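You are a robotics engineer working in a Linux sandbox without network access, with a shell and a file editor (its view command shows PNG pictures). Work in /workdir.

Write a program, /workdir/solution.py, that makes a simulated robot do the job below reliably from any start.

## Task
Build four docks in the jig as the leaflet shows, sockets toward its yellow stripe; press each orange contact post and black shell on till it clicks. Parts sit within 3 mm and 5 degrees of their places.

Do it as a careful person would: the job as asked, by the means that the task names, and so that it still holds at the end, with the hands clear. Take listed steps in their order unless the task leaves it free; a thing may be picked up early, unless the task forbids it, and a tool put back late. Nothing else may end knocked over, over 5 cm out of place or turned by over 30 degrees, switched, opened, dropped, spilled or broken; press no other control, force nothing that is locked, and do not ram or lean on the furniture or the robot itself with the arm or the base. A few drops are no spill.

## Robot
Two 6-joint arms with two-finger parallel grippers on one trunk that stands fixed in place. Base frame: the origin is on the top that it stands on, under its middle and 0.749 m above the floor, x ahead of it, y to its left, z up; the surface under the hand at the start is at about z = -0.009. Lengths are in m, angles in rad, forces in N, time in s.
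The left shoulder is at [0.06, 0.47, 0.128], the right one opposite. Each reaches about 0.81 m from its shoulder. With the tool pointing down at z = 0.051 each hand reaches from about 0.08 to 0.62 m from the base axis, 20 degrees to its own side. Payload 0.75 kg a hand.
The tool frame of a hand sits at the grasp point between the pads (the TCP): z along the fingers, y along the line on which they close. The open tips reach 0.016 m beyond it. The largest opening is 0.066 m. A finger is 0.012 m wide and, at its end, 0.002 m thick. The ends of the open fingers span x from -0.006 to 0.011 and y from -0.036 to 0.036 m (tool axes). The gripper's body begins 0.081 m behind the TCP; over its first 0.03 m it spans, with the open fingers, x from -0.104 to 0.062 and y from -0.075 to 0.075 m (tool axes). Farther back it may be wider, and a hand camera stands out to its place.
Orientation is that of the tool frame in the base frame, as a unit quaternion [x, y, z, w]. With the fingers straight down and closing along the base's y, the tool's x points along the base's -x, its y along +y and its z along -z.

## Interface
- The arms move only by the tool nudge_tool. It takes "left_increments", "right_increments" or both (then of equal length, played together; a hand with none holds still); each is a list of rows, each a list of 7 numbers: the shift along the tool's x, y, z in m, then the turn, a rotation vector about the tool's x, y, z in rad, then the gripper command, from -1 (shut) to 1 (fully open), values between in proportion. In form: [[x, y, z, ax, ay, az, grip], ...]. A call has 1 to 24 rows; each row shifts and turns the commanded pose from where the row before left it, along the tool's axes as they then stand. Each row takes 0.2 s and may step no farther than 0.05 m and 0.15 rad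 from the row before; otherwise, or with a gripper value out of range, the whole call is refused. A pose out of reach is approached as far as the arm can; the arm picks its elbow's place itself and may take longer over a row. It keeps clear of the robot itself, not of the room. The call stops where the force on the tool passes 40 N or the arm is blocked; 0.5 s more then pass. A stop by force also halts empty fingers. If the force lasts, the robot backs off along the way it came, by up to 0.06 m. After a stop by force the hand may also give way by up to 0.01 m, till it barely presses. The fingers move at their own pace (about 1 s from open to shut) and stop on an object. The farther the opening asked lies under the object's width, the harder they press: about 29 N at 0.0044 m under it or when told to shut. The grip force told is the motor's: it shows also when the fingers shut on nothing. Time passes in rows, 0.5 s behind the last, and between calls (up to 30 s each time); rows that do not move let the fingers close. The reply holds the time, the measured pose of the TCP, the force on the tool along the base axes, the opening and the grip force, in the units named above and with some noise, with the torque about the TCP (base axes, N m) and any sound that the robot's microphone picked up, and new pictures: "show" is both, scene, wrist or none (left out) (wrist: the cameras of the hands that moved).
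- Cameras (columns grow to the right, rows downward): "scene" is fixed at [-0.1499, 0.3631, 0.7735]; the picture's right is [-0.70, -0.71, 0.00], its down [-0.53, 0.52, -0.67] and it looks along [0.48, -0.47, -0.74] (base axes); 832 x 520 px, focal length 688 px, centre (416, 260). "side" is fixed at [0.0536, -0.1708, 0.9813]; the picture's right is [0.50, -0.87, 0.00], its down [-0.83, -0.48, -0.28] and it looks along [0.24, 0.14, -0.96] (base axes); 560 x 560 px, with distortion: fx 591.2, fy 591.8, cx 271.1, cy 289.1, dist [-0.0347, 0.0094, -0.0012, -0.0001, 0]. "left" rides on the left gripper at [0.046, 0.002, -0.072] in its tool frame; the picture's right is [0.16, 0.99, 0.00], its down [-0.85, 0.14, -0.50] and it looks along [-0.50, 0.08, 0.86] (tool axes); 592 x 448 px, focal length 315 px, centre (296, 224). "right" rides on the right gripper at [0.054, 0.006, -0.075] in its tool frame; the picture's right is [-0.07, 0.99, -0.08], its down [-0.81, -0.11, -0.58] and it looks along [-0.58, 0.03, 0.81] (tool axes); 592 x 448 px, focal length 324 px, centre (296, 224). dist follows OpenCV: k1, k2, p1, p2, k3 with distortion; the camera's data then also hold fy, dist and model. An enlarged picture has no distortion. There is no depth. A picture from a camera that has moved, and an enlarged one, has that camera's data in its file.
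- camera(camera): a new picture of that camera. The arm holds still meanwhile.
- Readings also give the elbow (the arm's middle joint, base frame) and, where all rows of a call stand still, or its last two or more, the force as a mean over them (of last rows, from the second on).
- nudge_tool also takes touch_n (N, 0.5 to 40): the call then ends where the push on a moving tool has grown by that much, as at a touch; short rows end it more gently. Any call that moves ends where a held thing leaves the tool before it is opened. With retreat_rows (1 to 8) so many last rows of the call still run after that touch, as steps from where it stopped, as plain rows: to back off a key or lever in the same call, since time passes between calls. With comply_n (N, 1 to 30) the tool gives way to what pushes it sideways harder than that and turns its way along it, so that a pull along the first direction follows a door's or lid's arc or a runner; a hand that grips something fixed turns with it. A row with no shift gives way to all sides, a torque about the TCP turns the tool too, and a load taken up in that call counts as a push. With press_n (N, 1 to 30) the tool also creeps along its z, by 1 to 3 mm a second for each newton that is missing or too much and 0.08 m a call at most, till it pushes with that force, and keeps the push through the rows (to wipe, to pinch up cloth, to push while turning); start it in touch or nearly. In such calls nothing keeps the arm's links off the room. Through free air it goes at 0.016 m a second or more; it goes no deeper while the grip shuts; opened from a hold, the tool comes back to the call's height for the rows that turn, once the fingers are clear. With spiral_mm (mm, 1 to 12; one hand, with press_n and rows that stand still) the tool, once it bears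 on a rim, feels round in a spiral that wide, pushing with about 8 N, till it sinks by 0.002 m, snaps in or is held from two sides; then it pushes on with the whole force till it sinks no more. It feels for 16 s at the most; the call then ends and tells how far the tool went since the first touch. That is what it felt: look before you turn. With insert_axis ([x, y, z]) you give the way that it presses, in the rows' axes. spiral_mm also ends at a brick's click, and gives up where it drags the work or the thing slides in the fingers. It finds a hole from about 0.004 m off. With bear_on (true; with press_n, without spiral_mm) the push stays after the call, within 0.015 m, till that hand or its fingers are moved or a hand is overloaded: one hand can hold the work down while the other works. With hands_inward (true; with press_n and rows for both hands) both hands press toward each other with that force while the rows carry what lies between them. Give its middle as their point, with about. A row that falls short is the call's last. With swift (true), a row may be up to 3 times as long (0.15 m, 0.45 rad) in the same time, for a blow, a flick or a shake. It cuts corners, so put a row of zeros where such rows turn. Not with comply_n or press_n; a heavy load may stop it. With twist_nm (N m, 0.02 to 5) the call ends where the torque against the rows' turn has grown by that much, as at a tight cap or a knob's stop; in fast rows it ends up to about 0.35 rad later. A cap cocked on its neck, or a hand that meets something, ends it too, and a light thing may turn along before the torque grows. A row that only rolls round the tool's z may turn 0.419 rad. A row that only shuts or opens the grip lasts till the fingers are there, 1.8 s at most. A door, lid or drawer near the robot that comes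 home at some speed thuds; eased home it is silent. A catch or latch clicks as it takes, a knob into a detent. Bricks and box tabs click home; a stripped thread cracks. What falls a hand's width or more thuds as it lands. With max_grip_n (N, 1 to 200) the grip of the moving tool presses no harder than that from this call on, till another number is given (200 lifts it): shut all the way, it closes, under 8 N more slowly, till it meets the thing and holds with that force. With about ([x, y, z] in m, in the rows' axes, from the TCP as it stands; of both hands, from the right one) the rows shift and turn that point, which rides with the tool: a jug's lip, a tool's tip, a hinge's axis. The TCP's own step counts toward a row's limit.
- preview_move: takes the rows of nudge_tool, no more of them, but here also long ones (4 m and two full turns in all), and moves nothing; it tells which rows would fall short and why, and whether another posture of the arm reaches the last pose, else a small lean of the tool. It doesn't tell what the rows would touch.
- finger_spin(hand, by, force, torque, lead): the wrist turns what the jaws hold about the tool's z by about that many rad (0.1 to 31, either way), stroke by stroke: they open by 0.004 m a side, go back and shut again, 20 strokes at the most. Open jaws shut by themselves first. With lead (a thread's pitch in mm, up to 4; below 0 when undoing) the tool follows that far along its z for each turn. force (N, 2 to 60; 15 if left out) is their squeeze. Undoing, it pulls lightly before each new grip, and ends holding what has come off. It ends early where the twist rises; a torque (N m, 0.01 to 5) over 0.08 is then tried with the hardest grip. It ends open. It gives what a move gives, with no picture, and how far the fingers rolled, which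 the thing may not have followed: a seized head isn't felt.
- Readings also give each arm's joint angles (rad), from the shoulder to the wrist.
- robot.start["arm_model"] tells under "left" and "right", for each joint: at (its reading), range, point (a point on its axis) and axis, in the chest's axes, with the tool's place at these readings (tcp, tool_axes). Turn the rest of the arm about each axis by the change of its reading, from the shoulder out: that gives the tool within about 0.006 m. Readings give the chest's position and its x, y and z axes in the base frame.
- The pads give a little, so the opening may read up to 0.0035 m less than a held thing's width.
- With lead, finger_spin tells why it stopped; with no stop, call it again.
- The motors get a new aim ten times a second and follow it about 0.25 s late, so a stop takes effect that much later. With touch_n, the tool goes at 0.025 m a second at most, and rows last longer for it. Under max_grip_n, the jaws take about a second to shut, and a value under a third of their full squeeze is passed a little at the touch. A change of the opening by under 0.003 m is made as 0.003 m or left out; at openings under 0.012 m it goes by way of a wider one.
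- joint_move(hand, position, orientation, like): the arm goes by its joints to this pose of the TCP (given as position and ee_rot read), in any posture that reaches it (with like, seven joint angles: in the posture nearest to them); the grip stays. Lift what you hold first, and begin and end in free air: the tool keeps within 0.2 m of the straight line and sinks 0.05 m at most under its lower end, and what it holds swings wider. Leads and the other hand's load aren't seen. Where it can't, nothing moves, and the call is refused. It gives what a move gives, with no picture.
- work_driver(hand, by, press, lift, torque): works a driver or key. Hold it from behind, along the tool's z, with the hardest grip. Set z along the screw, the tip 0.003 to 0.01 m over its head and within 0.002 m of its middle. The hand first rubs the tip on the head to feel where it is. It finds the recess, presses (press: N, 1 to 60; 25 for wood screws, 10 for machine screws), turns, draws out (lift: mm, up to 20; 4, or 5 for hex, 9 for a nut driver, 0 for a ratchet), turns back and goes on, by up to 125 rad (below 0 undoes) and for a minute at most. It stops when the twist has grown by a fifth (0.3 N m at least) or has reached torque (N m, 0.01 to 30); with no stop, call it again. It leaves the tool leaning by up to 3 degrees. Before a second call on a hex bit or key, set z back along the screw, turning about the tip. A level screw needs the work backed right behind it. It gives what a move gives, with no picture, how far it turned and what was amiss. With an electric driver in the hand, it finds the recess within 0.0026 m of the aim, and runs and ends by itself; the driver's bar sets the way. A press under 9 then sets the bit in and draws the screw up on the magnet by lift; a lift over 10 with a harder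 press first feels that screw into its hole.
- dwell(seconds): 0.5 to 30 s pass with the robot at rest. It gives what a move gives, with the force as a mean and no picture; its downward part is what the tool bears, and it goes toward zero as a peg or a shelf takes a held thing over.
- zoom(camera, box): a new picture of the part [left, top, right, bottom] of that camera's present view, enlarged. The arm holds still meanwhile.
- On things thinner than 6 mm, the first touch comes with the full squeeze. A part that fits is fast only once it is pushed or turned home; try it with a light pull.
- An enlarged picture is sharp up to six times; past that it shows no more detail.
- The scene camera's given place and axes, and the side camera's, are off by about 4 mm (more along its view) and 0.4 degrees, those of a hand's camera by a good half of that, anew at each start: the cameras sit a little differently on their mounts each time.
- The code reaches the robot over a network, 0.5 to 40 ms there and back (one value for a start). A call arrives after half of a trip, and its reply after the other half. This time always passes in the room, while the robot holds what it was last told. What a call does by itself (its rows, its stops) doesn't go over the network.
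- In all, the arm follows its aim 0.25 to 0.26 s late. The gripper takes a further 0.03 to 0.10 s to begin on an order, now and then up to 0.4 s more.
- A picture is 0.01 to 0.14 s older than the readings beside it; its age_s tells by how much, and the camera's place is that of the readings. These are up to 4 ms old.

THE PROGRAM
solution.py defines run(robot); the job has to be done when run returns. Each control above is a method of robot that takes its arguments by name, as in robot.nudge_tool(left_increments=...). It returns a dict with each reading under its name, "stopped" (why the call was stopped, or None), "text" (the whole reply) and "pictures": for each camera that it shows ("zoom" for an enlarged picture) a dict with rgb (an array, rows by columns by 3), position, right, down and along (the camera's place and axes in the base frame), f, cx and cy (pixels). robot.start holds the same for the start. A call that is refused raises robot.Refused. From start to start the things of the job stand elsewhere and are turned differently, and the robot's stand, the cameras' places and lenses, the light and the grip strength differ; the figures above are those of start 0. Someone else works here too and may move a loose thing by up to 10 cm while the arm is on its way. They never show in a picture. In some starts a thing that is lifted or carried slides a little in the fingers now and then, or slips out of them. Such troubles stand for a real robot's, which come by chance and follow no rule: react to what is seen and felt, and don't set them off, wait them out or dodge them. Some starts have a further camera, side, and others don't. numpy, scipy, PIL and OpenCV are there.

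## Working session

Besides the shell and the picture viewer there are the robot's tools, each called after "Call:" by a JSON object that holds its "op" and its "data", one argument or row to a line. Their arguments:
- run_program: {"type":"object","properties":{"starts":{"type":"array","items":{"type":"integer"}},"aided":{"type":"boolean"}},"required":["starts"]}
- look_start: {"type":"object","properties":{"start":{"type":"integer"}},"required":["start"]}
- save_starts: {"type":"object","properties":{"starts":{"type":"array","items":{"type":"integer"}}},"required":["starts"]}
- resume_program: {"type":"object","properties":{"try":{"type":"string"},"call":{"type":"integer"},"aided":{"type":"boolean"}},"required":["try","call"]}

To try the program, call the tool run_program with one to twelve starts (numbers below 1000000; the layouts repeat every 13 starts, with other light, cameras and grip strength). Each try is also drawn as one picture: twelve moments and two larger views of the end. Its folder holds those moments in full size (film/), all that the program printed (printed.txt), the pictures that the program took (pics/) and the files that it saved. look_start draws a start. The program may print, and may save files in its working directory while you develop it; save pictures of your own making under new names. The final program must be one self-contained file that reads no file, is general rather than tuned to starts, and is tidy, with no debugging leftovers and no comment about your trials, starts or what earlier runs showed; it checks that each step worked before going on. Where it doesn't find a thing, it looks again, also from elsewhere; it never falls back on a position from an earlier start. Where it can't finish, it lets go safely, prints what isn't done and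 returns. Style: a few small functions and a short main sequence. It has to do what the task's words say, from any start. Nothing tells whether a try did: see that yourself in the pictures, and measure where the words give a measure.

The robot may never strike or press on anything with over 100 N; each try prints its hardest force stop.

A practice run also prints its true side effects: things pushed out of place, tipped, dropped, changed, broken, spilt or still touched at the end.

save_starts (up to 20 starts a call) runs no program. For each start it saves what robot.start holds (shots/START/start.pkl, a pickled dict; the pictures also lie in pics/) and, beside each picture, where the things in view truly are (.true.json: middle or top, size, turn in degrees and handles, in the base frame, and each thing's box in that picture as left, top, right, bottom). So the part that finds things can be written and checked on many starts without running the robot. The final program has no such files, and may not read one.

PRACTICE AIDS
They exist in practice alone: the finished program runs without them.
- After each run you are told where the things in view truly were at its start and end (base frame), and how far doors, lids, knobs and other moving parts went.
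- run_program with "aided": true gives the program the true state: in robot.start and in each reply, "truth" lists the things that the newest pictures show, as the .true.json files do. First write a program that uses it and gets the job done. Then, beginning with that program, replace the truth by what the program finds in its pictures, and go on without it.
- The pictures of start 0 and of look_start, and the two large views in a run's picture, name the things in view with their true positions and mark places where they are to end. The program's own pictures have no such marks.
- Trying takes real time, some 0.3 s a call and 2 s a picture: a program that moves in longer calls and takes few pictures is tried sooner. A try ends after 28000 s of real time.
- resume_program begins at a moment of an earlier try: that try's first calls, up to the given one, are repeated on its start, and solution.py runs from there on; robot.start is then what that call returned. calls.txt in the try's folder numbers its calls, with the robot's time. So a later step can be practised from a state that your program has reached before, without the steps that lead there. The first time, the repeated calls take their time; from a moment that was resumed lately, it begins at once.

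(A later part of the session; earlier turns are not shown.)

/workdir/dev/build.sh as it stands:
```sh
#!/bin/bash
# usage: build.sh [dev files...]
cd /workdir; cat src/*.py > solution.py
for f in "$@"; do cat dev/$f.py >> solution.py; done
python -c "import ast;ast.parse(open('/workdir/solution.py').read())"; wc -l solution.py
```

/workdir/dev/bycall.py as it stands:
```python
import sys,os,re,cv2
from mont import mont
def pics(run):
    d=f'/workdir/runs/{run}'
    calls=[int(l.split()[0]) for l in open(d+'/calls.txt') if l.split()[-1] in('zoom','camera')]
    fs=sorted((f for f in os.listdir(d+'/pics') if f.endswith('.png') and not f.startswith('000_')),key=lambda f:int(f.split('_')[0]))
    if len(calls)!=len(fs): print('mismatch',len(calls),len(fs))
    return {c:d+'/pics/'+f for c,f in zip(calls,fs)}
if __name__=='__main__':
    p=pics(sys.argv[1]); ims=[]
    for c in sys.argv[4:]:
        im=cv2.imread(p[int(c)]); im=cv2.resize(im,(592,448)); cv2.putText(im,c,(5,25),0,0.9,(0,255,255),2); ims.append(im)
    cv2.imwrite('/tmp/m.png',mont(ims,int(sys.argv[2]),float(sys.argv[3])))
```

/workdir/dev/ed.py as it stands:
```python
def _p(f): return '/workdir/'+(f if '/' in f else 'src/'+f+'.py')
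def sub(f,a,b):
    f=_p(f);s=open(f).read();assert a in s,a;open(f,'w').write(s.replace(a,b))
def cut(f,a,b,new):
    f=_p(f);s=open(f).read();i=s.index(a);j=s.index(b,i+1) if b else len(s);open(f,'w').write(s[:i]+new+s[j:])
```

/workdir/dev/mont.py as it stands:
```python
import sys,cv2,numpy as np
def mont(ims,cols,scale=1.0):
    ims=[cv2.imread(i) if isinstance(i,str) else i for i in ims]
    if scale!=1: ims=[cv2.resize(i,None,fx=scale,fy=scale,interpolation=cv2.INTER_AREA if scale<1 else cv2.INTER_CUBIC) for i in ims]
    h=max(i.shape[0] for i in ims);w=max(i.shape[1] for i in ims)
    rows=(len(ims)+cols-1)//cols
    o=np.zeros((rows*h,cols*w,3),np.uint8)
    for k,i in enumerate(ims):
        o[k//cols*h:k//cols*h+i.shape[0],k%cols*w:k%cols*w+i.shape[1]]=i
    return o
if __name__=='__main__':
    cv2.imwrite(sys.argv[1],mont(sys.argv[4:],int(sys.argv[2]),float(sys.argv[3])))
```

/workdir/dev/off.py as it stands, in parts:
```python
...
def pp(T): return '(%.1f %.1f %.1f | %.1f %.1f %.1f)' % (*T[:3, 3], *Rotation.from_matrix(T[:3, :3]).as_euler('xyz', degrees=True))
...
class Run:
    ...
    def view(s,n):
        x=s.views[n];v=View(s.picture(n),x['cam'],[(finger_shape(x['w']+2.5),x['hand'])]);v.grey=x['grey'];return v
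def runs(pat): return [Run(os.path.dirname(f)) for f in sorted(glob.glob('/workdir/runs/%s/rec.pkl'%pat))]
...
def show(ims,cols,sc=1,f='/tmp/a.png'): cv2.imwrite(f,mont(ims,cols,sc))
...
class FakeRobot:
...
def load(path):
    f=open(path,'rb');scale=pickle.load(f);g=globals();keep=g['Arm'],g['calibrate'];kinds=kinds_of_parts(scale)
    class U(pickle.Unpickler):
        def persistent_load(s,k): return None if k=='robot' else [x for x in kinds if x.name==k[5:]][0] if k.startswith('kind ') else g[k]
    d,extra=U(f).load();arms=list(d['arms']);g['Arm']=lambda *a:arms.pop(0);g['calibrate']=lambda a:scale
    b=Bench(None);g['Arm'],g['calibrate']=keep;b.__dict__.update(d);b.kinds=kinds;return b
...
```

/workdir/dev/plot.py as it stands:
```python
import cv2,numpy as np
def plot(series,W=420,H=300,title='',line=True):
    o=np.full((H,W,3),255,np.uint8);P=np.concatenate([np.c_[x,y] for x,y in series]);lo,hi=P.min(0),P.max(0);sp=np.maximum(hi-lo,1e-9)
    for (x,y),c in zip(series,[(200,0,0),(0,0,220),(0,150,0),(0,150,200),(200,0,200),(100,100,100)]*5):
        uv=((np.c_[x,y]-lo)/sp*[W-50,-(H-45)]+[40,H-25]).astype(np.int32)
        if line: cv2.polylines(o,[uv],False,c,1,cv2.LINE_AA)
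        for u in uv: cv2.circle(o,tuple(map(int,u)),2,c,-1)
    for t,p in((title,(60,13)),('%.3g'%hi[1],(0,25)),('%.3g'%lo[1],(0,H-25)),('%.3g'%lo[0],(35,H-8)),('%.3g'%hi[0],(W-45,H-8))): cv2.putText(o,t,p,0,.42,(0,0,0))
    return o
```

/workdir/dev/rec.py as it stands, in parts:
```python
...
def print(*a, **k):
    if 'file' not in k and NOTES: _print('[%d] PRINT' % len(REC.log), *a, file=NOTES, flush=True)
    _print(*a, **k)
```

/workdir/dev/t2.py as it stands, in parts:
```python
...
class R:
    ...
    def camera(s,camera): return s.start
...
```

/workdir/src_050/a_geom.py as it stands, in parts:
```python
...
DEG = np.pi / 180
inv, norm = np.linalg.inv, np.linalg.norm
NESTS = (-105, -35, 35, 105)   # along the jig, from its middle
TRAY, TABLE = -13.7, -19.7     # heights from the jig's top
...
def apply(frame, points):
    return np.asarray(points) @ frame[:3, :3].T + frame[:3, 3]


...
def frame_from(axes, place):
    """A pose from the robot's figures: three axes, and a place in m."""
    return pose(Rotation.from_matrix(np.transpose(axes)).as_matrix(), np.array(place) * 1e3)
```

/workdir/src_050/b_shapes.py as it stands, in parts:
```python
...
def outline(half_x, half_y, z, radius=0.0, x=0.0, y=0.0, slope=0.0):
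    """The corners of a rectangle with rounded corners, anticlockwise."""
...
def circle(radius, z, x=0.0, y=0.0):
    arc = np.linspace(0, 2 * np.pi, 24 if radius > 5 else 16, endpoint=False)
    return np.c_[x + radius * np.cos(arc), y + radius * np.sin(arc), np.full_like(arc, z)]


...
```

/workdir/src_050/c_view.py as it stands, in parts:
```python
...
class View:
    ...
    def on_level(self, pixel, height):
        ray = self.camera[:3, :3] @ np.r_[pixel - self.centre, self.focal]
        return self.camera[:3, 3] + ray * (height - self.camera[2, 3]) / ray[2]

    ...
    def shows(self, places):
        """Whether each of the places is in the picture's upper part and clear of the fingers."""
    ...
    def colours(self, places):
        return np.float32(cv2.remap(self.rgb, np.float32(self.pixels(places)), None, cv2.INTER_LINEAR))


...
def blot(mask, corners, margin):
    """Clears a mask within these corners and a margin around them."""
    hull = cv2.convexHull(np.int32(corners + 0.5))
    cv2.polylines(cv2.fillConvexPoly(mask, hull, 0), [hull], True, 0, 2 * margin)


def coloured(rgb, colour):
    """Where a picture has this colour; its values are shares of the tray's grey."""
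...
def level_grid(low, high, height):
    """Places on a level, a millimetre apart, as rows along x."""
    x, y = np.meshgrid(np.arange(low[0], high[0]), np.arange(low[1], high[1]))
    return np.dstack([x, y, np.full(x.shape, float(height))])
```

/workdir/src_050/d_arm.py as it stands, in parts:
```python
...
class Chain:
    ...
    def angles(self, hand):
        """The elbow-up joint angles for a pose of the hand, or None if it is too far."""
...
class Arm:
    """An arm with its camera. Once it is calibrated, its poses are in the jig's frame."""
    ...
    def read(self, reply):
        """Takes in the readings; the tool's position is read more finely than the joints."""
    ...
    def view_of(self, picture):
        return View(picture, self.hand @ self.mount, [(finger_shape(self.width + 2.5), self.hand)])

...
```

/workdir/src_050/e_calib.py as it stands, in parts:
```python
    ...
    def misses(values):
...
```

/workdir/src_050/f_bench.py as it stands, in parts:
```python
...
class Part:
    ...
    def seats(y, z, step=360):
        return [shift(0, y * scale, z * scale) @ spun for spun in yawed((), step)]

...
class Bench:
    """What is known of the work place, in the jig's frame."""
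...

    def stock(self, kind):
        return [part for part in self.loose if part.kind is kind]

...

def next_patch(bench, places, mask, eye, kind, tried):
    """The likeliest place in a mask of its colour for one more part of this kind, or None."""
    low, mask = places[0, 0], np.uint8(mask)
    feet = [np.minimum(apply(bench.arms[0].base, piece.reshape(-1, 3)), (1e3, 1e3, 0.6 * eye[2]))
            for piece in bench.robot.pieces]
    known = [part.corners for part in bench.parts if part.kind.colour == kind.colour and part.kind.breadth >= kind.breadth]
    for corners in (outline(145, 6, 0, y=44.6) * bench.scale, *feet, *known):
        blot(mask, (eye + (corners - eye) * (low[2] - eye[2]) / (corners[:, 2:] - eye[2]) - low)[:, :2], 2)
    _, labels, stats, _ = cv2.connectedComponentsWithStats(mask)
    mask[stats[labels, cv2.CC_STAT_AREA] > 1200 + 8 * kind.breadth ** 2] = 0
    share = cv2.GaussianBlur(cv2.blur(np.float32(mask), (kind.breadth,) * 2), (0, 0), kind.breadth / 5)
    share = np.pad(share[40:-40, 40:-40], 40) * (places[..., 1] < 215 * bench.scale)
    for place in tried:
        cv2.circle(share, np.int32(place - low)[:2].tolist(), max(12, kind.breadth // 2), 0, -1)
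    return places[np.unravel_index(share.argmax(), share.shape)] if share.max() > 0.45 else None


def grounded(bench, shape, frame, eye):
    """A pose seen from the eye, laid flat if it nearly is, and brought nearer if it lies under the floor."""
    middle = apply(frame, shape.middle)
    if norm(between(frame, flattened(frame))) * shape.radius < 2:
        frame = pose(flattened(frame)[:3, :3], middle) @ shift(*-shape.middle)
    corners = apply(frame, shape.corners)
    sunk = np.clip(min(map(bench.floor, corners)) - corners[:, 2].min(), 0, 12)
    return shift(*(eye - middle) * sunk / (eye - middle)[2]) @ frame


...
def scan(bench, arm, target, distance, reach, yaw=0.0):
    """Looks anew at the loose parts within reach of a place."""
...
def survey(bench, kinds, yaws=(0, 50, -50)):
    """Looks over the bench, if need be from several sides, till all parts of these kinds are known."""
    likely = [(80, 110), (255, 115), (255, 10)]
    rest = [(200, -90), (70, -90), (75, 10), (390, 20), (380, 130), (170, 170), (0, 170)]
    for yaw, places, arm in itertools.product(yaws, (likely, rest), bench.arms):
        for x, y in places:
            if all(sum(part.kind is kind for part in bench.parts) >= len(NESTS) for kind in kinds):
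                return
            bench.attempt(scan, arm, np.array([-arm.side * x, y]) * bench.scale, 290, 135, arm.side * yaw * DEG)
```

```bash
cd /workdir/dev; cat > e.py <<'E'
from ed import *
cut('f_bench','def next_patch','def grounded','''def next_patch(bench, places, mask, eye, kind, tried, on_stripe=False):
    """The likeliest place in a mask of its colour for one more part of this kind, or None.

    The jig's stripe is left out, unless a part has gone missing during the work and shows nowhere else.
    """
    low, left = places[0, 0], np.uint8(mask)
    stripe = [] if on_stripe else [outline(145, 6, 0, y=44.6) * bench.scale]
    feet = [np.minimum(apply(bench.arms[0].base, piece.reshape(-1, 3)), (1e3, 1e3, 0.6 * eye[2]))
            for piece in bench.robot.pieces]
    known = [part.corners for part in bench.parts if part.kind.colour == kind.colour and part.kind.breadth >= kind.breadth]
    for corners in (*stripe, *feet, *known):
        blot(left, (eye + (corners - eye) * (low[2] - eye[2]) / (corners[:, 2:] - eye[2]) - low)[:, :2], 2)
    _, labels, stats, _ = cv2.connectedComponentsWithStats(left)
    left[stats[labels, cv2.CC_STAT_AREA] > (16 * kind.breadth ** 2 if on_stripe else 1200 + 8 * kind.breadth ** 2)] = 0
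    share = cv2.GaussianBlur(cv2.blur(np.float32(left), (kind.breadth,) * 2), (0, 0), kind.breadth / 5)
    share = np.pad(share[40:-40, 40:-40], 40) * (places[..., 1] < 215 * bench.scale)
    for place in tried:
        cv2.circle(share, np.int32(place - low)[:2].tolist(), max(12, kind.breadth // 2), 0, -1)
    if share.max() > 0.45:
        return places[np.unravel_index(share.argmax(), share.shape)]
    lost = bench.misses(kind) and (bench.tried or any(bench.docks))
    return next_patch(bench, places, mask, eye, kind, tried, True) if lost and not on_stripe else None


''')
sub('f_bench','''    def stock(self, kind):''','''    def misses(self, kind):
        """Whether fewer parts of a kind are known than the docks need."""
        return sum(part.kind is kind for part in self.parts) < len(NESTS)

    def stock(self, kind):''')
sub('f_bench','if all(sum(part.kind is kind for part in bench.parts) >= len(NESTS) for kind in kinds):','if not any(map(bench.misses, kinds)):')
E
python e.py
cat > z12.py <<'E'
exec(open('off.py').read())
import json
from bycall import pics
RUN='050_start509'
P=pics(RUN); start=pickle.load(open('/workdir/shots/509/start.pkl','rb'))
def pic(c): return dict(json.load(open(P[c][:-4]+'.json')),rgb=cv2.imread(P[c])[...,::-1].copy())
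def cam(p): return frame_from([p[k] for k in('right','down','along')],p['position'])
Q=sorted(P)
def at(s,c):
    p=pic(c);given=inv(s.chain.home)@cam(s.lens)
    s.angles=s.chain.angles(cam(p)@inv(given));v=s.view_of(p);v.n=c;return v
Arm.look=lambda s,*a:at(s,Q.pop(0));Arm.go=lambda *a,**k:None;Arm.jump=lambda *a:None
b=Bench(FakeRobot(start));print(b.scale,Q[0])
class _P(pickle.Pickler):
    def persistent_id(s,o):
        if isinstance(o,FakeRobot): return 'robot'
        if isinstance(o,Kind): return 'kind '+o.name
        if isinstance(o,type) and o.__name__ in('Arm','Chain','Part','Shape','Bench'): return o.__name__
docks=[[Part(k,n@k.seats[0]) for k in b.kinds] for n in b.nests];docks[1]=[]
with open('/workdir/dev/s509.pkl','wb') as f:
    pickle.dump(b.scale,f);_P(f).dump((dict(arms=b.arms,loose=[],docks=docks,busy=b.arms[0],tried=[],clicks=set()),{}))
b.docks=docks
Bench.face=lambda *a:None
_id=identify
def identify(bench,arm,kind,place):
    r=_id(bench,arm,kind,place);print('   ',kind.name,place,pp(r.pose) if r else None);return r
for c in [c for c in sorted(P) if 919<c<1130 and 'zoom' not in P[c]]:
    arm=b.arms['right' in P[c]];Arm.look=lambda s,*a:at(s,c);v=at(arm,c)
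    t=v.on_level(v.centre+(0,-v.focal*np.tan(23*DEG)),TRAY)
    if abs(t[0])<220:
        print(c,arm.name,t);b.loose=[];scan(b,arm,t,215,120)
E
python z12.py
```

```text
0.9931126592937257 75
920 left [-35.9    0.81 -13.7 ]
    post [11.1  63.81  2.3 ] (31.6 68.2 -9.4 | 90.0 -0.0 -90.3)
    ring [-75.9   46.81  -8.7 ] None
    ring [ 8.1  46.81 -8.7 ] None
    ring [-88.9   46.81  -8.7 ] (-92.0 50.8 3.7 | 90.0 0.0 20.3)
    plate [-61.9   47.81 -11.2 ] None
    plate [ 11.1   47.81 -11.2 ] None
    plate [-74.9   47.81 -11.2 ] None
    plate [ -1.9   47.81 -11.2 ] (-34.2 20.7 2.7 | 0.0 0.0 -11.9)
922 left [-35.39  22.45 -13.7 ]
    post [14.61 68.45  2.3 ] (34.7 71.5 -10.6 | 90.0 0.0 -90.6)
    ring [71.61 48.45 -8.7 ] (54.0 44.3 21.2 | 90.0 -0.0 4.8)
    board [-31.39 138.45  -6.7 ] (-30.8 155.6 -9.8 | 0.0 0.0 -0.3)
    plate [-25.39  53.45 -11.2 ] (-31.4 24.5 1.2 | 0.0 0.0 -12.0)
925 left [-80.65 109.24 -13.7 ]
    post [12.35 68.24  2.3 ] (32.6 68.5 -9.4 | 90.0 0.0 -90.3)
    ring [-161.65   77.24   -8.7 ] (-162.3 77.6 -17.6 | -0.0 0.0 3.5)
    board [-32.65 163.24  -6.7 ] (-32.2 151.7 -8.3 | -0.0 -0.0 -0.1)
    plate [-134.65   46.24  -11.2 ] None
    plate [-122.65   47.24  -11.2 ] None
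    plate [-78.65  47.24 -11.2 ] None
    plate [-65.65  47.24 -11.2 ] None
    plate [-100.65   47.24  -11.2 ] None
    plate [-52.65  47.24 -11.2 ] None
942 right [ 81.4 113.6 -13.7]
    post [17.4 67.6  2.3] (30.1 69.4 -9.4 | 90.0 0.0 -89.5)
    board [-32.6 138.6  -6.7] (-35.4 151.7 -7.2 | 0.0 -0.0 -0.1)
955 left [-201.    -92.39  -13.7 ]
958 left [-69.54 -88.69 -13.7 ]
960 left [-75.15   8.88 -13.7 ]
    post [ 6.85 60.88  2.3 ] (32.9 69.4 -11.6 | 90.0 0.0 -90.9)
    ring [-162.15   78.88   -8.7 ] (-162.2 78.2 -13.6 | 0.0 -0.0 -1.7)
    board [-34.15 127.88  -6.7 ] (-32.5 155.3 -12.9 | 0.0 0.0 0.3)
    plate [-21.15  49.88 -11.2 ] (-33.7 21.7 1.0 | 0.0 0.0 -12.1)
970 left [-171.62  171.3   -13.7 ]
972 left [  4.93 174.   -13.7 ]
    board [-32.07 162.    -6.7 ] (-31.9 150.9 -9.2 | 0.0 -0.0 -0.0)
980 right [202.28 -92.95 -13.7 ]
    shell [280.28 -10.95   4.3 ] (284.6 -12.3 -13.6 | 0.0 -0.0 26.1)
983 right [ 71.45 -93.17 -13.7 ]
985 right [ 77.01   9.69 -13.7 ]
    post [18.01 63.69  2.3 ] (31.1 69.6 -9.4 | 90.0 0.0 -90.3)
    ring [61.01 48.69 -8.7 ] (60.4 39.2 4.1 | 70.9 -28.1 -169.7)
    plate [  2.01  67.69 -11.2 ] None
    plate [-31.99  53.69 -11.2 ] (-33.8 22.1 2.4 | 0.0 -0.0 -10.1)
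996 right [168.22 170.21 -13.7 ]
999 right [  0.07 170.56 -13.7 ]
    board [-34.93 161.56  -6.7 ] (-35.5 151.1 -8.0 | 0.0 0.0 0.3)
1009 left [-78.52 107.63 -13.7 ]
    post [13.48 68.63  2.3 ] (32.7 68.1 -9.4 | 90.0 -0.0 -90.9)
    ring [-160.52   77.63   -8.7 ] (-162.5 77.6 -18.8 | -0.0 0.0 3.0)
    board [-32.52 162.63  -6.7 ] (-32.1 151.6 -8.5 | 0.0 -0.0 -0.2)
    plate [  1.48  46.63 -11.2 ] None
    plate [-25.52  46.63 -11.2 ] None
    plate [ 14.48  46.63 -11.2 ] None
    plate [ 40.48  47.63 -11.2 ] None
    plate [ 28.48  46.63 -11.2 ] None
1026 right [ 80.11 110.18 -13.7 ]
    post [17.11 68.18  2.3 ] (30.0 69.6 -9.4 | 90.0 0.0 -88.9)
    board [-32.89 139.18  -6.7 ] (-36.6 153.5 -11.8 | -0.6 -5.4 -1.0)
    plate [  1.11  72.18 -11.2 ] None
    plate [138.11  49.18 -11.2 ] None
    plate [ 96.11  49.18 -11.2 ] None
    plate [122.11  49.18 -11.2 ] None
    plate [109.11  49.18 -11.2 ] None
1040 left [-200.62  -90.24  -13.7 ]
1043 left [-71.28 -88.53 -13.7 ]
1045 left [-73.9   10.14 -13.7 ]
    post [18.1  62.14  2.3 ] (31.9 68.5 -9.4 | 90.0 -0.0 -90.4)
    ring [-161.9    78.14   -8.7 ] (-162.2 77.9 -13.6 | 0.0 -0.0 -1.6)
    board [-33.9  129.14  -6.7 ] (-33.6 150.6 -5.9 | -0.0 0.0 -0.6)
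    plate [-22.9   50.14 -11.2 ] (-33.6 21.3 1.1 | 0.0 0.0 -12.2)
1055 left [-169.66  170.63  -13.7 ]
1057 left [  0.09 170.74 -13.7 ]
    board [-31.91 161.74  -6.7 ] (-31.9 150.7 -9.0 | 0.0 -0.0 -0.1)
1065 right [198.64 -87.82 -13.7 ]
    shell [279.64 -10.82   4.3 ] (284.8 -12.4 -13.6 | 0.0 0.0 26.4)
1067 right [ 70.83 -89.29 -13.7 ]
1069 right [ 74.77  11.23 -13.7 ]
    post [18.77 65.23  2.3 ] (31.0 69.3 -9.1 | 90.0 0.0 -90.2)
    ring [73.77 49.23 -8.7 ] (77.5 52.7 -10.1 | 21.5 -9.0 -3.0)
    plate [  1.77  73.23 -11.2 ] None
    plate [135.77  50.23 -11.2 ] None
    plate [-34.23  54.23 -11.2 ] (-34.3 22.3 1.6 | 0.0 0.0 -10.2)
1080 right [171.03 171.62 -13.7 ]
1083 right [ -0.35 172.71 -13.7 ]
    board [-35.35 162.71  -6.7 ] (-35.5 151.3 -7.8 | 0.0 0.0 0.3)
1093 left [-80.06 108.75 -13.7 ]
    ring [-161.06   77.75   -8.7 ] (-161.2 77.6 -13.6 | 0.0 -0.0 -0.6)
    board [-32.06 162.75  -6.7 ] (-32.2 151.9 -8.6 | 0.0 0.0 0.1)
1109 right [ 79.75 108.41 -13.7 ]
    ring [74.75 44.41 -8.7 ] (68.6 49.4 25.9 | 90.0 -0.0 0.9)
    board [-33.25 164.41  -6.7 ] (-36.3 152.2 -8.6 | 0.0 0.0 0.3)
    plate [ 58.75  45.41 -11.2 ] None
1123 left [-200.41  -91.58  -13.7 ]
1126 left [-70.86 -88.64 -13.7 ]
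1128 left [-74.52   9.03 -13.7 ]
    post [12.48 66.03  2.3 ] (32.2 68.9 -9.4 | 90.0 0.0 -90.6)
    ring [-161.52   78.03   -8.7 ] (-161.9 78.5 -13.6 | 0.0 -0.0 1.4)
    plate [-19.52  49.03 -11.2 ] (-33.5 21.9 1.5 | 0.0 0.0 -11.8)
```

```bash
cd /workdir/dev; ls ../runs/*/rec.pkl | tail -22; cat > z13.py <<'E'
exec(open('off.py').read())
ims=[]
for r in runs(sys.argv[1]):
    out=[]
    for n,x in r.views.items():
        if 'zoom' in r.files.get(n,'zoom') or n<80: continue
        v=r.view(n);t=v.on_level(v.centre+(0,-v.focal*np.tan(23*DEG)),TRAY)
        if abs(t[0])>120 or t[1]>120: continue
        pl=level_grid((-190,10),(190,110),TRAY+5)
        m=np.uint8(coloured(v.colours(pl)/v.grey,'yellow')&v.shows(pl))
        eye=v.camera[:3,3];c=outline(145,6,0,y=44.6)*r.scale;z=np.ones_like(m);low=pl[0,0]
        blot(z,(eye+(c-eye)*(low[2]-eye[2])/(c[:,2:]-eye[2])-low)[:,:2],2)
        sh=cv2.GaussianBlur(cv2.blur(np.float32(m),(15,15)),(0,0),3)
        st=cv2.connectedComponentsWithStats(m)[2][1:,4]
        out.append((sh[z==0].max(),sh[cv2.erode(z,np.ones((15,15)))>0].max(),st.max() if len(st) else 0))
        if len(out) in(1,6): ims.append(cv2.cvtColor(m*200+(1-z)*55,8))
    out=np.array(out);print(r.name,len(out),'stripe max',out[:,0].max().round(2),'median',np.median(out[:,0]).round(2),'ring',np.percentile(out[out[:,1]>.5,1],[10,50,90]),'area',np.percentile(out[:,2],[50,100]))
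show(ims,4,1)
E
python z13.py '040_*'
```

```text
../runs/029_start118/rec.pkl
../runs/029_start119/rec.pkl
../runs/034_start116/rec.pkl
../runs/035_start103/rec.pkl
../runs/035_start108/rec.pkl
../runs/035_start114/rec.pkl
../runs/035_start116/rec.pkl
../runs/035_start117/rec.pkl
../runs/035_start209/rec.pkl
../runs/035_start33/rec.pkl
../runs/035_start36/rec.pkl
../runs/036_start108/rec.pkl
../runs/037_start101/rec.pkl
../runs/037_start108/rec.pkl
../runs/037_start114/rec.pkl
../runs/037_start116/rec.pkl
../runs/037_start209/rec.pkl
../runs/037_start26/rec.pkl
../runs/039_start302/rec.pkl
../runs/040_start104/rec.pkl
../runs/040_start302/rec.pkl
../runs/049_start412/rec.pkl
040/104 26 stripe max 0.79 median 0.72 ring [0.77 0.8  0.85] area [1263. 3355.]
040/302 16 stripe max 0.87 median 0.74 ring [0.81 0.85 0.88] area [1030.5 3855. ]
```

View /tmp/a.png

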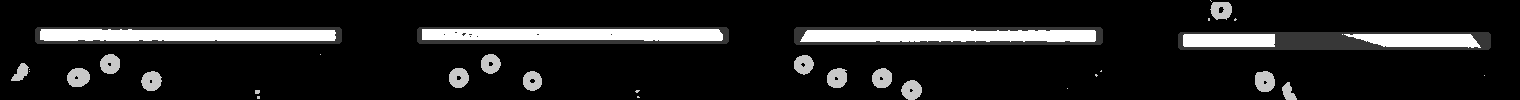

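```bash
cd /workdir/dev; cat > e.py <<'E'
from ed import *
cut('f_bench','def next_patch','def grounded','''def next_patch(bench, places, mask, eye, kind, tried, on_stripe=False):
    """The likeliest place in a mask of its colour for one more part of this kind, or None.

    The jig's stripe is left out, unless a part has gone missing during the work and shows nowhere else.
    """
    low, spots = places[0, 0], np.uint8(mask)
    stripe, largest, faintest = [outline(145, 6, 0, y=44.6) * bench.scale], 1200 + 8 * kind.breadth ** 2, 0.45
    if on_stripe:   # a patch is told from the stripe by being shorter or broader
        stripe, (largest, faintest) = [], (8 * kind.breadth ** 2, 0.45) if kind.breadth < 11 else (np.inf, 0.8)
    feet = [np.minimum(apply(bench.arms[0].base, piece.reshape(-1, 3)), (1e3, 1e3, 0.6 * eye[2]))
            for piece in bench.robot.pieces]
    known = [part.corners for part in bench.parts if part.kind.colour == kind.colour and part.kind.breadth >= kind.breadth]
    for corners in (*stripe, *feet, *known):
        blot(spots, (eye + (corners - eye) * (low[2] - eye[2]) / (corners[:, 2:] - eye[2]) - low)[:, :2], 2)
    _, labels, stats, _ = cv2.connectedComponentsWithStats(spots)
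    spots[stats[labels, cv2.CC_STAT_AREA] > largest] = 0
    share = cv2.GaussianBlur(cv2.blur(np.float32(spots), (kind.breadth,) * 2), (0, 0), kind.breadth / 5)
    share = np.pad(share[40:-40, 40:-40], 40) * (places[..., 1] < 215 * bench.scale)
    for place in tried:
        cv2.circle(share, np.int32(place - low)[:2].tolist(), max(12, kind.breadth // 2), 0, -1)
    if share.max() > faintest:
        return places[np.unravel_index(share.argmax(), share.shape)]
    lost = bench.misses(kind) and (bench.tried or any(bench.docks))
    return next_patch(bench, places, mask, eye, kind, tried, True) if lost and not on_stripe else None


''')
E
python e.py; python z12.py | grep -v "post\|board\|shell"; echo /workdir/dev/s509.pkl > resume.txt; ./build.sh rec mr6
```

```text
0.9931126592937257 75
920 left [-35.9    0.81 -13.7 ]
    plate [-21.9   50.81 -11.2 ] (-34.2 20.8 2.8 | 0.0 -0.0 -11.9)
922 left [-35.39  22.45 -13.7 ]
    plate [-25.39  53.45 -11.2 ] (-31.4 24.5 1.2 | 0.0 0.0 -12.0)
925 left [-80.65 109.24 -13.7 ]
    ring [-161.65   77.24   -8.7 ] (-162.3 77.6 -17.6 | -0.0 0.0 3.5)
942 right [ 81.4 113.6 -13.7]
955 left [-201.    -92.39  -13.7 ]
958 left [-69.54 -88.69 -13.7 ]
960 left [-75.15   8.88 -13.7 ]
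    ring [-162.15   78.88   -8.7 ] (-162.2 78.2 -13.6 | 0.0 -0.0 -1.7)
    plate [-21.15  49.88 -11.2 ] (-33.7 21.7 1.0 | 0.0 0.0 -12.1)
970 left [-171.62  171.3   -13.7 ]
972 left [  4.93 174.   -13.7 ]
980 right [202.28 -92.95 -13.7 ]
983 right [ 71.45 -93.17 -13.7 ]
985 right [ 77.01   9.69 -13.7 ]
    plate [  2.01  67.69 -11.2 ] None
    plate [-31.99  53.69 -11.2 ] (-33.8 22.1 2.4 | 0.0 -0.0 -10.1)
996 right [168.22 170.21 -13.7 ]
999 right [  0.07 170.56 -13.7 ]
1009 left [-78.52 107.63 -13.7 ]
    ring [-160.52   77.63   -8.7 ] (-162.5 77.6 -18.8 | -0.0 0.0 3.0)
    plate [-25.52  46.63 -11.2 ] None
1026 right [ 80.11 110.18 -13.7 ]
    plate [  1.11  72.18 -11.2 ] None
1040 left [-200.62  -90.24  -13.7 ]
1043 left [-71.28 -88.53 -13.7 ]
1045 left [-73.9   10.14 -13.7 ]
    ring [-161.9    78.14   -8.7 ] (-162.2 77.9 -13.6 | 0.0 -0.0 -1.6)
    plate [-22.9   50.14 -11.2 ] (-33.6 21.3 1.1 | 0.0 0.0 -12.2)
1055 left [-169.66  170.63  -13.7 ]
1057 left [  0.09 170.74 -13.7 ]
1065 right [198.64 -87.82 -13.7 ]
1067 right [ 70.83 -89.29 -13.7 ]
1069 right [ 74.77  11.23 -13.7 ]
    plate [  1.77  73.23 -11.2 ] None
    plate [-34.23  54.23 -11.2 ] (-34.3 22.3 1.6 | 0.0 0.0 -10.2)
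1080 right [171.03 171.62 -13.7 ]
1083 right [ -0.35 172.71 -13.7 ]
1093 left [-80.06 108.75 -13.7 ]
    ring [-161.06   77.75   -8.7 ] (-161.2 77.6 -13.6 | 0.0 -0.0 -0.6)
1109 right [ 79.75 108.41 -13.7 ]
1123 left [-200.41  -91.58  -13.7 ]
1126 left [-70.86 -88.64 -13.7 ]
1128 left [-74.52   9.03 -13.7 ]
    ring [-161.52   78.03   -8.7 ] (-161.9 78.5 -13.6 | 0.0 -0.0 1.4)
    plate [-19.52  49.03 -11.2 ] (-33.5 21.9 1.5 | 0.0 0.0 -11.8)
1834 solution.py
```

Call:
{"op": "resume_program", "data": {
  "try": "050_start509",
  "call": 918
}}

```text
start 509: the program ran to its end; ended at 3055 s after 432 calls; force stops 0; side effects: none; picture: runs/052_start509/film.png
truly, at the start (base frame, m): base plate middle [0.288, 0.128, 0.012], turned -174.0 degrees; circuit board middle [0.423, 0.042, 0.014], turned -84.0 degrees; ring weight middle [0.342, 0.093, 0.009], turned 4.0 degrees; base plate middle [0.266, 0.221, 0.012], turned 64.0 degrees; circuit board middle [0.43, -0.025, 0.014], turned -84.0 degrees; ring weight middle [0.351, 0.058, 0.006], turned 129.0 degrees; base plate middle [0.369, 0.146, 0.012], turned -59.0 degrees; circuit board middle [0.438, -0.092, 0.014], turned -84.0 degrees; ring weight middle [0.361, -0.002, 0.01], turned -84.0 degrees; base plate middle [0.395, 0.221, 0.012], turned -16.0 degrees; circuit board middle [0.445, -0.159, 0.014], turned -84.0 degrees; ring weight middle [0.366, -0.045, 0.01], turned -84.0 degrees; contact post middle [0.353, -0.083, 0.007], turned -174.0 degrees; dock shell middle [0.334, -0.285, 0.023], turned -101.0 degrees; contact post middle [0.364, -0.137, 0.018], turned 91.0 degrees; dock shell middle [0.3, -0.358, 0.023], turned -57.0 degrees
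truly, at the end (base frame, m): base plate middle [0.295, -0.178, 0.025], turned -84.0 degrees; circuit board middle [0.272, 0.028, 0.026], turned -84.0 degrees; ring weight middle [0.291, -0.039, 0.026], turned 70.0 degrees; base plate middle [0.28, -0.041, 0.025], turned -83.0 degrees; circuit board middle [0.281, -0.04, 0.026], turned -84.0 degrees; ring weight middle [0.281, 0.03, 0.026], turned -173.0 degrees; base plate middle [0.272, 0.028, 0.025], turned -84.0 degrees; circuit board middle [0.289, -0.11, 0.026], turned -83.0 degrees; ring weight middle [0.299, -0.108, 0.026], turned -57.0 degrees; base plate middle [0.288, -0.109, 0.025], turned -83.0 degrees; circuit board middle [0.295, -0.178, 0.026], turned -84.0 degrees; ring weight middle [0.305, -0.177, 0.026], turned -81.0 degrees; contact post middle [0.272, -0.041, 0.04], turned -84.0 degrees; dock shell middle [0.295, -0.178, 0.039], turned -84.0 degrees; contact post middle [0.263, 0.027, 0.04], turned 97.0 degrees; dock shell middle [0.28, -0.041, 0.039], turned -83.0 degrees
Setback: no plate can be brought to nest 2.
Setback: no plate can be brought to nest 2.
Dock 1 is done.
Dock 2 is done.
Dock 3 is done.
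Dock 4 is done.
calls 432 real 1094 in robot 931 cpu 165 MB [236, 192]
```

```bash
cd /workdir/runs/052_start509; cut -c1-230 notes.txt | head -90; ls *.pkl
```

```text
[0] restored left [ 107.35  -61.12 -113.43    0.06   -4.78   -3.74]
[0] restored right [268.21 -83.75 -13.33   0.1    1.18  -0.04]
[2] CHECKPOINT plate nest 1 [3, 3, 3, 3, 3]
[5]   identify post (32.2 68.1 -8.9 | 90.0 -0.9 -90.4) 0.99 ok
[6]   identify ring (-159.4 77.8 -11.5 | 7.1 -13.4 -0.8) 0.99 ok
[7]   identify board (-32.7 151.3 -8.0 | 0.4 -0.2 0.0) 0.98 ok
[11]   identify ring (-157.1 78.1 -11.4 | -0.4 -17.7 -1.0) 1.00 ok
[22]   identify post (30.7 69.1 -8.1 | 89.7 -0.6 -90.1) 0.97 ok
[23]   identify plate (-32.8 21.6 6.1 | 5.8 -2.0 -11.9) 0.94 NO
[24]   identify plate (-32.5 21.5 6.7 | 5.8 -2.3 -11.9) 0.95 NO
[30]   identify shell (283.7 -10.9 -14.7 | 0.2 -0.3 26.5) 0.95 ok
[42]   identify ring (-160.0 77.8 -11.3 | 7.1 -13.4 -0.3) 0.99 ok
[43]   identify plate (-33.7 21.4 0.6 | 2.5 0.6 -12.1) 0.96 ok
[43] PLAN plate 1 3.30 right (-33.7 21.0 0.6 | 0.0 0.0 -12.1) grip (0.0 0.0 5.9 | 0.0 0.0 90.0) to (-34.8 0.0 0.0 | 0.0 0.0 0.0) spare 9 cpu 0.4 lag [-0. 16. -6.  0.  1. -1.]
[53]   identify post (31.8 68.2 -9.0 | 90.0 0.8 -90.3) 0.95 ok
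[54]   identify plate (20.3 70.1 -2.7 | 0.8 1.2 90.3) 0.44 NO
[55]   identify plate (-33.7 30.2 -18.2 | 10.6 3.6 -11.3) 0.76 ok
[65]   identify post (31.5 67.7 -8.9 | 89.9 0.4 -90.3) 0.93 ok
[66]   identify plate (-33.8 21.0 0.9 | 2.4 0.9 -11.8) 0.97 ok
[66] PRINT Setback: no plate can be brought to nest 2.
[67]   grip 66.0 got 65.9 (-53.3 22.9 147.4 | -3.9 -1.2 90.0)
[72]   identify plate (-34.2 21.4 0.6 | 3.6 0.6 -11.9) 0.94 ok
[75]   identify plate (-33.6 21.2 1.2 | 2.4 0.8 -12.0) 0.94 ok
[75] CHECKPOINT plate nest 1 [4, 4, 4, 4, 4]
[75] PLAN plate 1 3.14 right (-33.6 20.8 1.2 | 0.0 0.0 -12.0) grip (0.0 0.0 5.9 | 0.0 0.0 90.0) to (-34.8 0.0 0.0 | 0.0 0.0 0.0) spare 9 cpu 0.4 lag [-3. 15. -6.  0.  0. -4.]
[85]   identify post (31.6 68.4 -9.0 | 90.0 1.1 -90.2) 0.96 ok
[86]   identify plate (20.8 72.8 -22.6 | 43.1 11.5 174.5) 0.53 NO
[87]   identify plate (-34.1 30.3 -18.6 | 11.5 3.6 -11.4) 0.76 ok
[97]   identify post (31.2 67.9 -9.1 | 89.9 0.5 -90.4) 0.97 ok
[98]   identify plate (-34.2 21.1 0.9 | 2.2 0.8 -11.9) 0.96 ok
[98] PRINT Setback: no plate can be brought to nest 2.
[99]   grip 66.0 got 65.9 (-55.0 22.2 147.9 | -3.7 -1.1 90.1)
[104]   identify plate (-34.0 21.5 1.3 | 1.3 0.8 -11.8) 0.90 ok
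[107]   identify plate (-33.9 21.3 1.0 | 2.6 0.5 -12.0) 0.97 ok
[107] CHECKPOINT plate nest 1 [4, 4, 4, 4, 4]
[107] PLAN plate 1 3.18 right (-33.9 20.9 1.0 | 0.0 0.0 -12.0) grip (0.0 0.0 5.9 | 0.0 0.0 90.0) to (-34.8 0.0 0.0 | 0.0 0.0 0.0) spare 9 cpu 0.4 lag [-1. 17. -8.  0.  1. -2.]
[117]   identify post (31.5 68.4 -9.1 | 89.9 0.6 -90.3) 0.95 ok
[118]   identify plate (37.3 67.1 -15.4 | -2.7 28.3 79.7) 0.47 NO
[119]   identify plate (-34.2 30.4 -18.5 | 11.6 3.3 -11.3) 0.75 ok
[119] PLAN plate 1 48.83 right (-34.0 26.3 -6.5 | 11.6 3.3 -11.3) grip (0.0 0.0 7.0 | 0.0 -16.0 -90.0) to (59.6 -99.3 -19.6 | 0.0 0.0 168.4) spare 5 cpu 1.6 lag [ -1.  17. -10.   0.   2.  -2.]
[124]   grip 40.6 got 41.0 (-30.8 27.3 34.2 | -2.9 -4.2 -100.9)
[125]   track plate (-33.9 22.7 1.5 | 4.0 0.9 -11.7) 0.90 moved [0.14 -3.63 8.00|-8.0 -0.9 -0.2]
[129]   track plate (-33.7 22.5 1.5 | 4.0 0.8 -11.8) 0.91 moved [0.21 -0.17 -0.07|0.0 -0.1 -0.0]
[133]   push 0 F(2 3 0) [-0.63 0.87 0.61|0.2 0.1 0.0] 
[134]   grip 37.1 got 37.1 (-33.7 22.1 8.2 | -0.6 -11.9 -101.6)
[136]   push 0 F(-1 -1 5) [-0.01 -0.06 0.18|0.0 -0.0 0.0] 
[137]   grip 0.0 got 35.3 (-34.2 21.8 6.2 | -0.9 -11.9 -101.6)
[138]   grip 0.0 got 34.6 (-34.2 21.8 6.2 | -0.9 -11.9 -101.6)
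[140]   held plate (-33.6 23.9 10.3 | 4.3 0.5 -11.8) 0.90 moved [-0.14 0.04 0.17|0.0 0.1 -0.1]
[148]   held plate (59.5 -99.3 -9.8 | -0.3 0.2 168.1) 0.90 moved [-0.02 -0.01 -0.05|0.3 -0.1 0.0]
[151]   push 0 F(-1 -1 3) [0.00 0.00 0.08|-0.0 -0.0 0.2] 
[152]   grip 41.6 got 41.4 (57.6 -97.9 -15.2 | 0.1 -15.9 78.2)
[153] CHECKPOINT plate nest 1 [4, 4, 4, 4, 4]
[153] PLAN plate 1 2.00 right (57.7 -98.6 -20.2 | -0.3 -0.1 168.3) grip (0.0 0.0 5.9 | 0.0 0.0 90.0) to (-34.8 0.0 0.0 | 0.0 0.0 0.0) spare 14 cpu 0.1 lag [-2.  8. -6.  2.  2. -6.]
[157]   identify plate (57.0 -98.2 -20.8 | 0.2 -0.0 168.4) 0.93 ok
[157] PLAN plate 1 1.98 right (57.0 -98.5 -19.6 | 0.0 -0.0 168.4) grip (0.0 0.0 5.9 | 0.0 0.0 90.0) to (-34.8 0.0 0.0 | 0.0 0.0 0.0) spare 14 cpu 0.1 lag [-3.  8. -6.  2.  3. -5.]
[161]   grip 49.6 got 49.7 (57.3 -98.3 18.1 | 0.3 -0.1 -101.4)
[162]   track plate (57.2 -97.2 -20.2 | -0.4 -0.0 168.5) 0.93 moved [0.21 1.36 -0.63|0.4 -0.1 0.0]
[164]   track plate (57.6 -97.5 -20.1 | -0.3 0.0 168.4) 0.93 moved [0.31 -0.28 0.05|-0.1 -0.0 -0.0]
[167]   push 0 F(-1 -2 -2) [0.46 -0.24 -0.03|-0.0 -0.1 0.0] 
[168]   grip 37.1 got 37.4 (57.6 -97.6 -13.7 | 0.1 0.3 -101.6)
[170]   push 0 F(0 -2 -1) [1.08 -0.44 0.17|-0.1 -0.3 0.1] 
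[171]   grip 0.0 got 35.3 (58.4 -97.4 -16.4 | 0.5 0.4 -101.4)
[172]   grip 0.0 got 34.6 (58.4 -97.5 -16.4 | 0.5 0.4 -101.5)
[174]   held plate (59.1 -97.5 -8.0 | 0.0 -0.2 168.4) 0.92 moved [-0.10 0.17 -0.21|-0.4 0.2 -0.1]
[181]   miss [-0.33 0.27 13.63|0.1 0.4 0.2] sc 0.93 0.78 goal [0.00 0.00 0.00|0.0 0.0 0.0] trim [-0.55 0.05 0.06|-0.2 0.1 0.0] slid 0.1 F(0 2 2)
[183]   miss [0.11 -0.22 4.35|0.1 0.4 0.5] sc 0.90 0.79 goal [0.00 0.00 0.00|0.0 0.0 0.0] trim [-0.77 0.14 0.17|-0.1 0.2 0.4] slid 0.1 F(1 2 3)
[185]   miss [-3.74 2.93 2.33|0.6 0.7 -0.1] sc 0.92 0.80 goal [0.00 0.00 0.00|0.0 0.0 0.0] trim [-0.68 0.09 0.29|-0.1 0.1 0.3] slid 0.1 F(-1 -1 1)
[187]   miss [-0.58 -0.61 2.89|-0.3 -0.2 0.3] sc 0.91 0.78 goal [0.60 -0.60 0.00|0.0 0.0 0.0] trim [-0.64 0.19 0.07|-0.1 0.1 0.2] slid 0.0 F(3 7 -1)
[190]   miss [0.03 0.26 4.10|-0.6 -0.4 0.1] sc 0.89 0.80 goal [0.60 -0.60 0.00|0.0 0.0 0.0] trim [-0.77 0.43 -0.03|-0.4 0.2 0.1] slid 0.0 F(-1 -3 -2)
[192]   miss [-1.16 0.83 0.14|0.1 -0.1 -0.1] sc 0.91 0.85 goal [0.60 -0.60 0.00|0.0 0.0 0.0] trim [-0.85 0.54 0.30|-0.3 -0.0 -0.1] slid 0.0 F(1 2 4)
[193]   push 0 F(1 2 1) [-0.04 0.02 -0.11|0.0 0.0 -0.1] 
[194]   grip 41.6 got 41.4 (-35.3 1.3 4.0 | 0.4 0.0 89.8)
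[196]   jig (-0.4 0.2 0.5 | 0.2 -0.0 -0.1) 0.95
[196]   track plate (-35.1 0.4 -0.9 | -0.4 0.0 -0.0) 0.96 moved [-0.96 0.99 -0.94|-0.4 0.0 -0.0]
[196]   inspect [-0.36 0.39 -0.94|-0.4 0.0 -0.0]
[196] CHECKPOINT board nest 1 [4, 4, 4, 4, 4]
[196] PLAN board 1 4.15 right (-32.7 151.2 -8.0 | 0.0 -0.0 0.0) grip (0.0 -8.4 4.5 | 0.0 -8.0 90.0) to (-34.8 0.0 5.3 | 0.0 0.0 0.0) spare 14 cpu 0.2 lag [ -1.   9. -11.   1.   5.  -0.]
[201]   identify board (-35.0 151.0 -6.2 | 0.1 0.1 0.1) 0.97 ok
[201] PLAN board 1 3.76 right (-35.0 151.0 -6.2 | 0.0 0.0 0.1) grip (0.0 -8.4 4.5 | 0.0 -8.0 90.0) to (-34.8 0.0 5.3 | 0.0 0.0 0.0) spare 14 cpu 0.2 lag [ -1.  19. -21.   1.  10.  -2.]
[204]   grip 29.0 got 28.4 (-35.6 138.9 24.3 | -0.1 -7.8 89.9)
[205]   track board (-34.7 150.7 -6.3 | -0.1 0.0 0.1) 0.95 moved [0.34 -0.24 -0.08|-0.1 0.0 -0.0]
[208]   track board (-34.6 151.1 -6.0 | -0.1 0.1 0.0) 0.92 moved [0.10 0.35 0.26|-0.0 0.1 -0.1]
[212]   push 0 F(0 -0 0) [-0.67 -0.20 1.91|-0.1 0.0 -0.0] 
[213]   grip 0.0 got 14.8 (-35.2 143.5 0.3 | -0.3 -8.2 90.2)
[214]   grip 0.0 got 14.4 (-35.2 143.5 0.3 | -0.3 -8.2 90.2)
[216]   held board (-35.4 150.6 2.9 | 0.1 0.2 -0.2) 0.92 moved [0.10 0.10 -0.79|0.4 -0.0 -0.1]
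[221]   miss [-0.68 1.79 25.39|0.1 -0.1 -0.3] sc 0.93 0.72 0.74 goal [-0.37 -0.49 0.00|0.0 0.0 0.2] trim [-0.53 -0.06 0.64|0.3 -0.0 -0.0] slid 0.1 F(0 2 2)
[223]   miss [-0.64 0.33 15.68|-0.5 -0.3 0.3] sc 0.92 0.74 0.74 goal [-0.36 0.06 0.00|0.0 0.0 0.1] trim [-0.54 0.32 0.37|-0.1 -0.1 0.0] slid 0.1 F(1 1 3)
[225]   miss [-0.55 0.45 -0.67|1.0 -0.0 0.1] sc 0.92 0.77 0.75 goal [-0.43 0.63 0.00|0.0 0.0 0.0] trim [-0.51 0.43 0.52|-0.2 -0.0 0.0] slid 0.4 F(0 1 6)
rec.pkl
state_107.pkl
state_153.pkl
state_196.pkl
state_2.pkl
state_229.pkl
state_266.pkl
state_301.pkl
state_333.pkl
state_370.pkl
state_75.pkl
```

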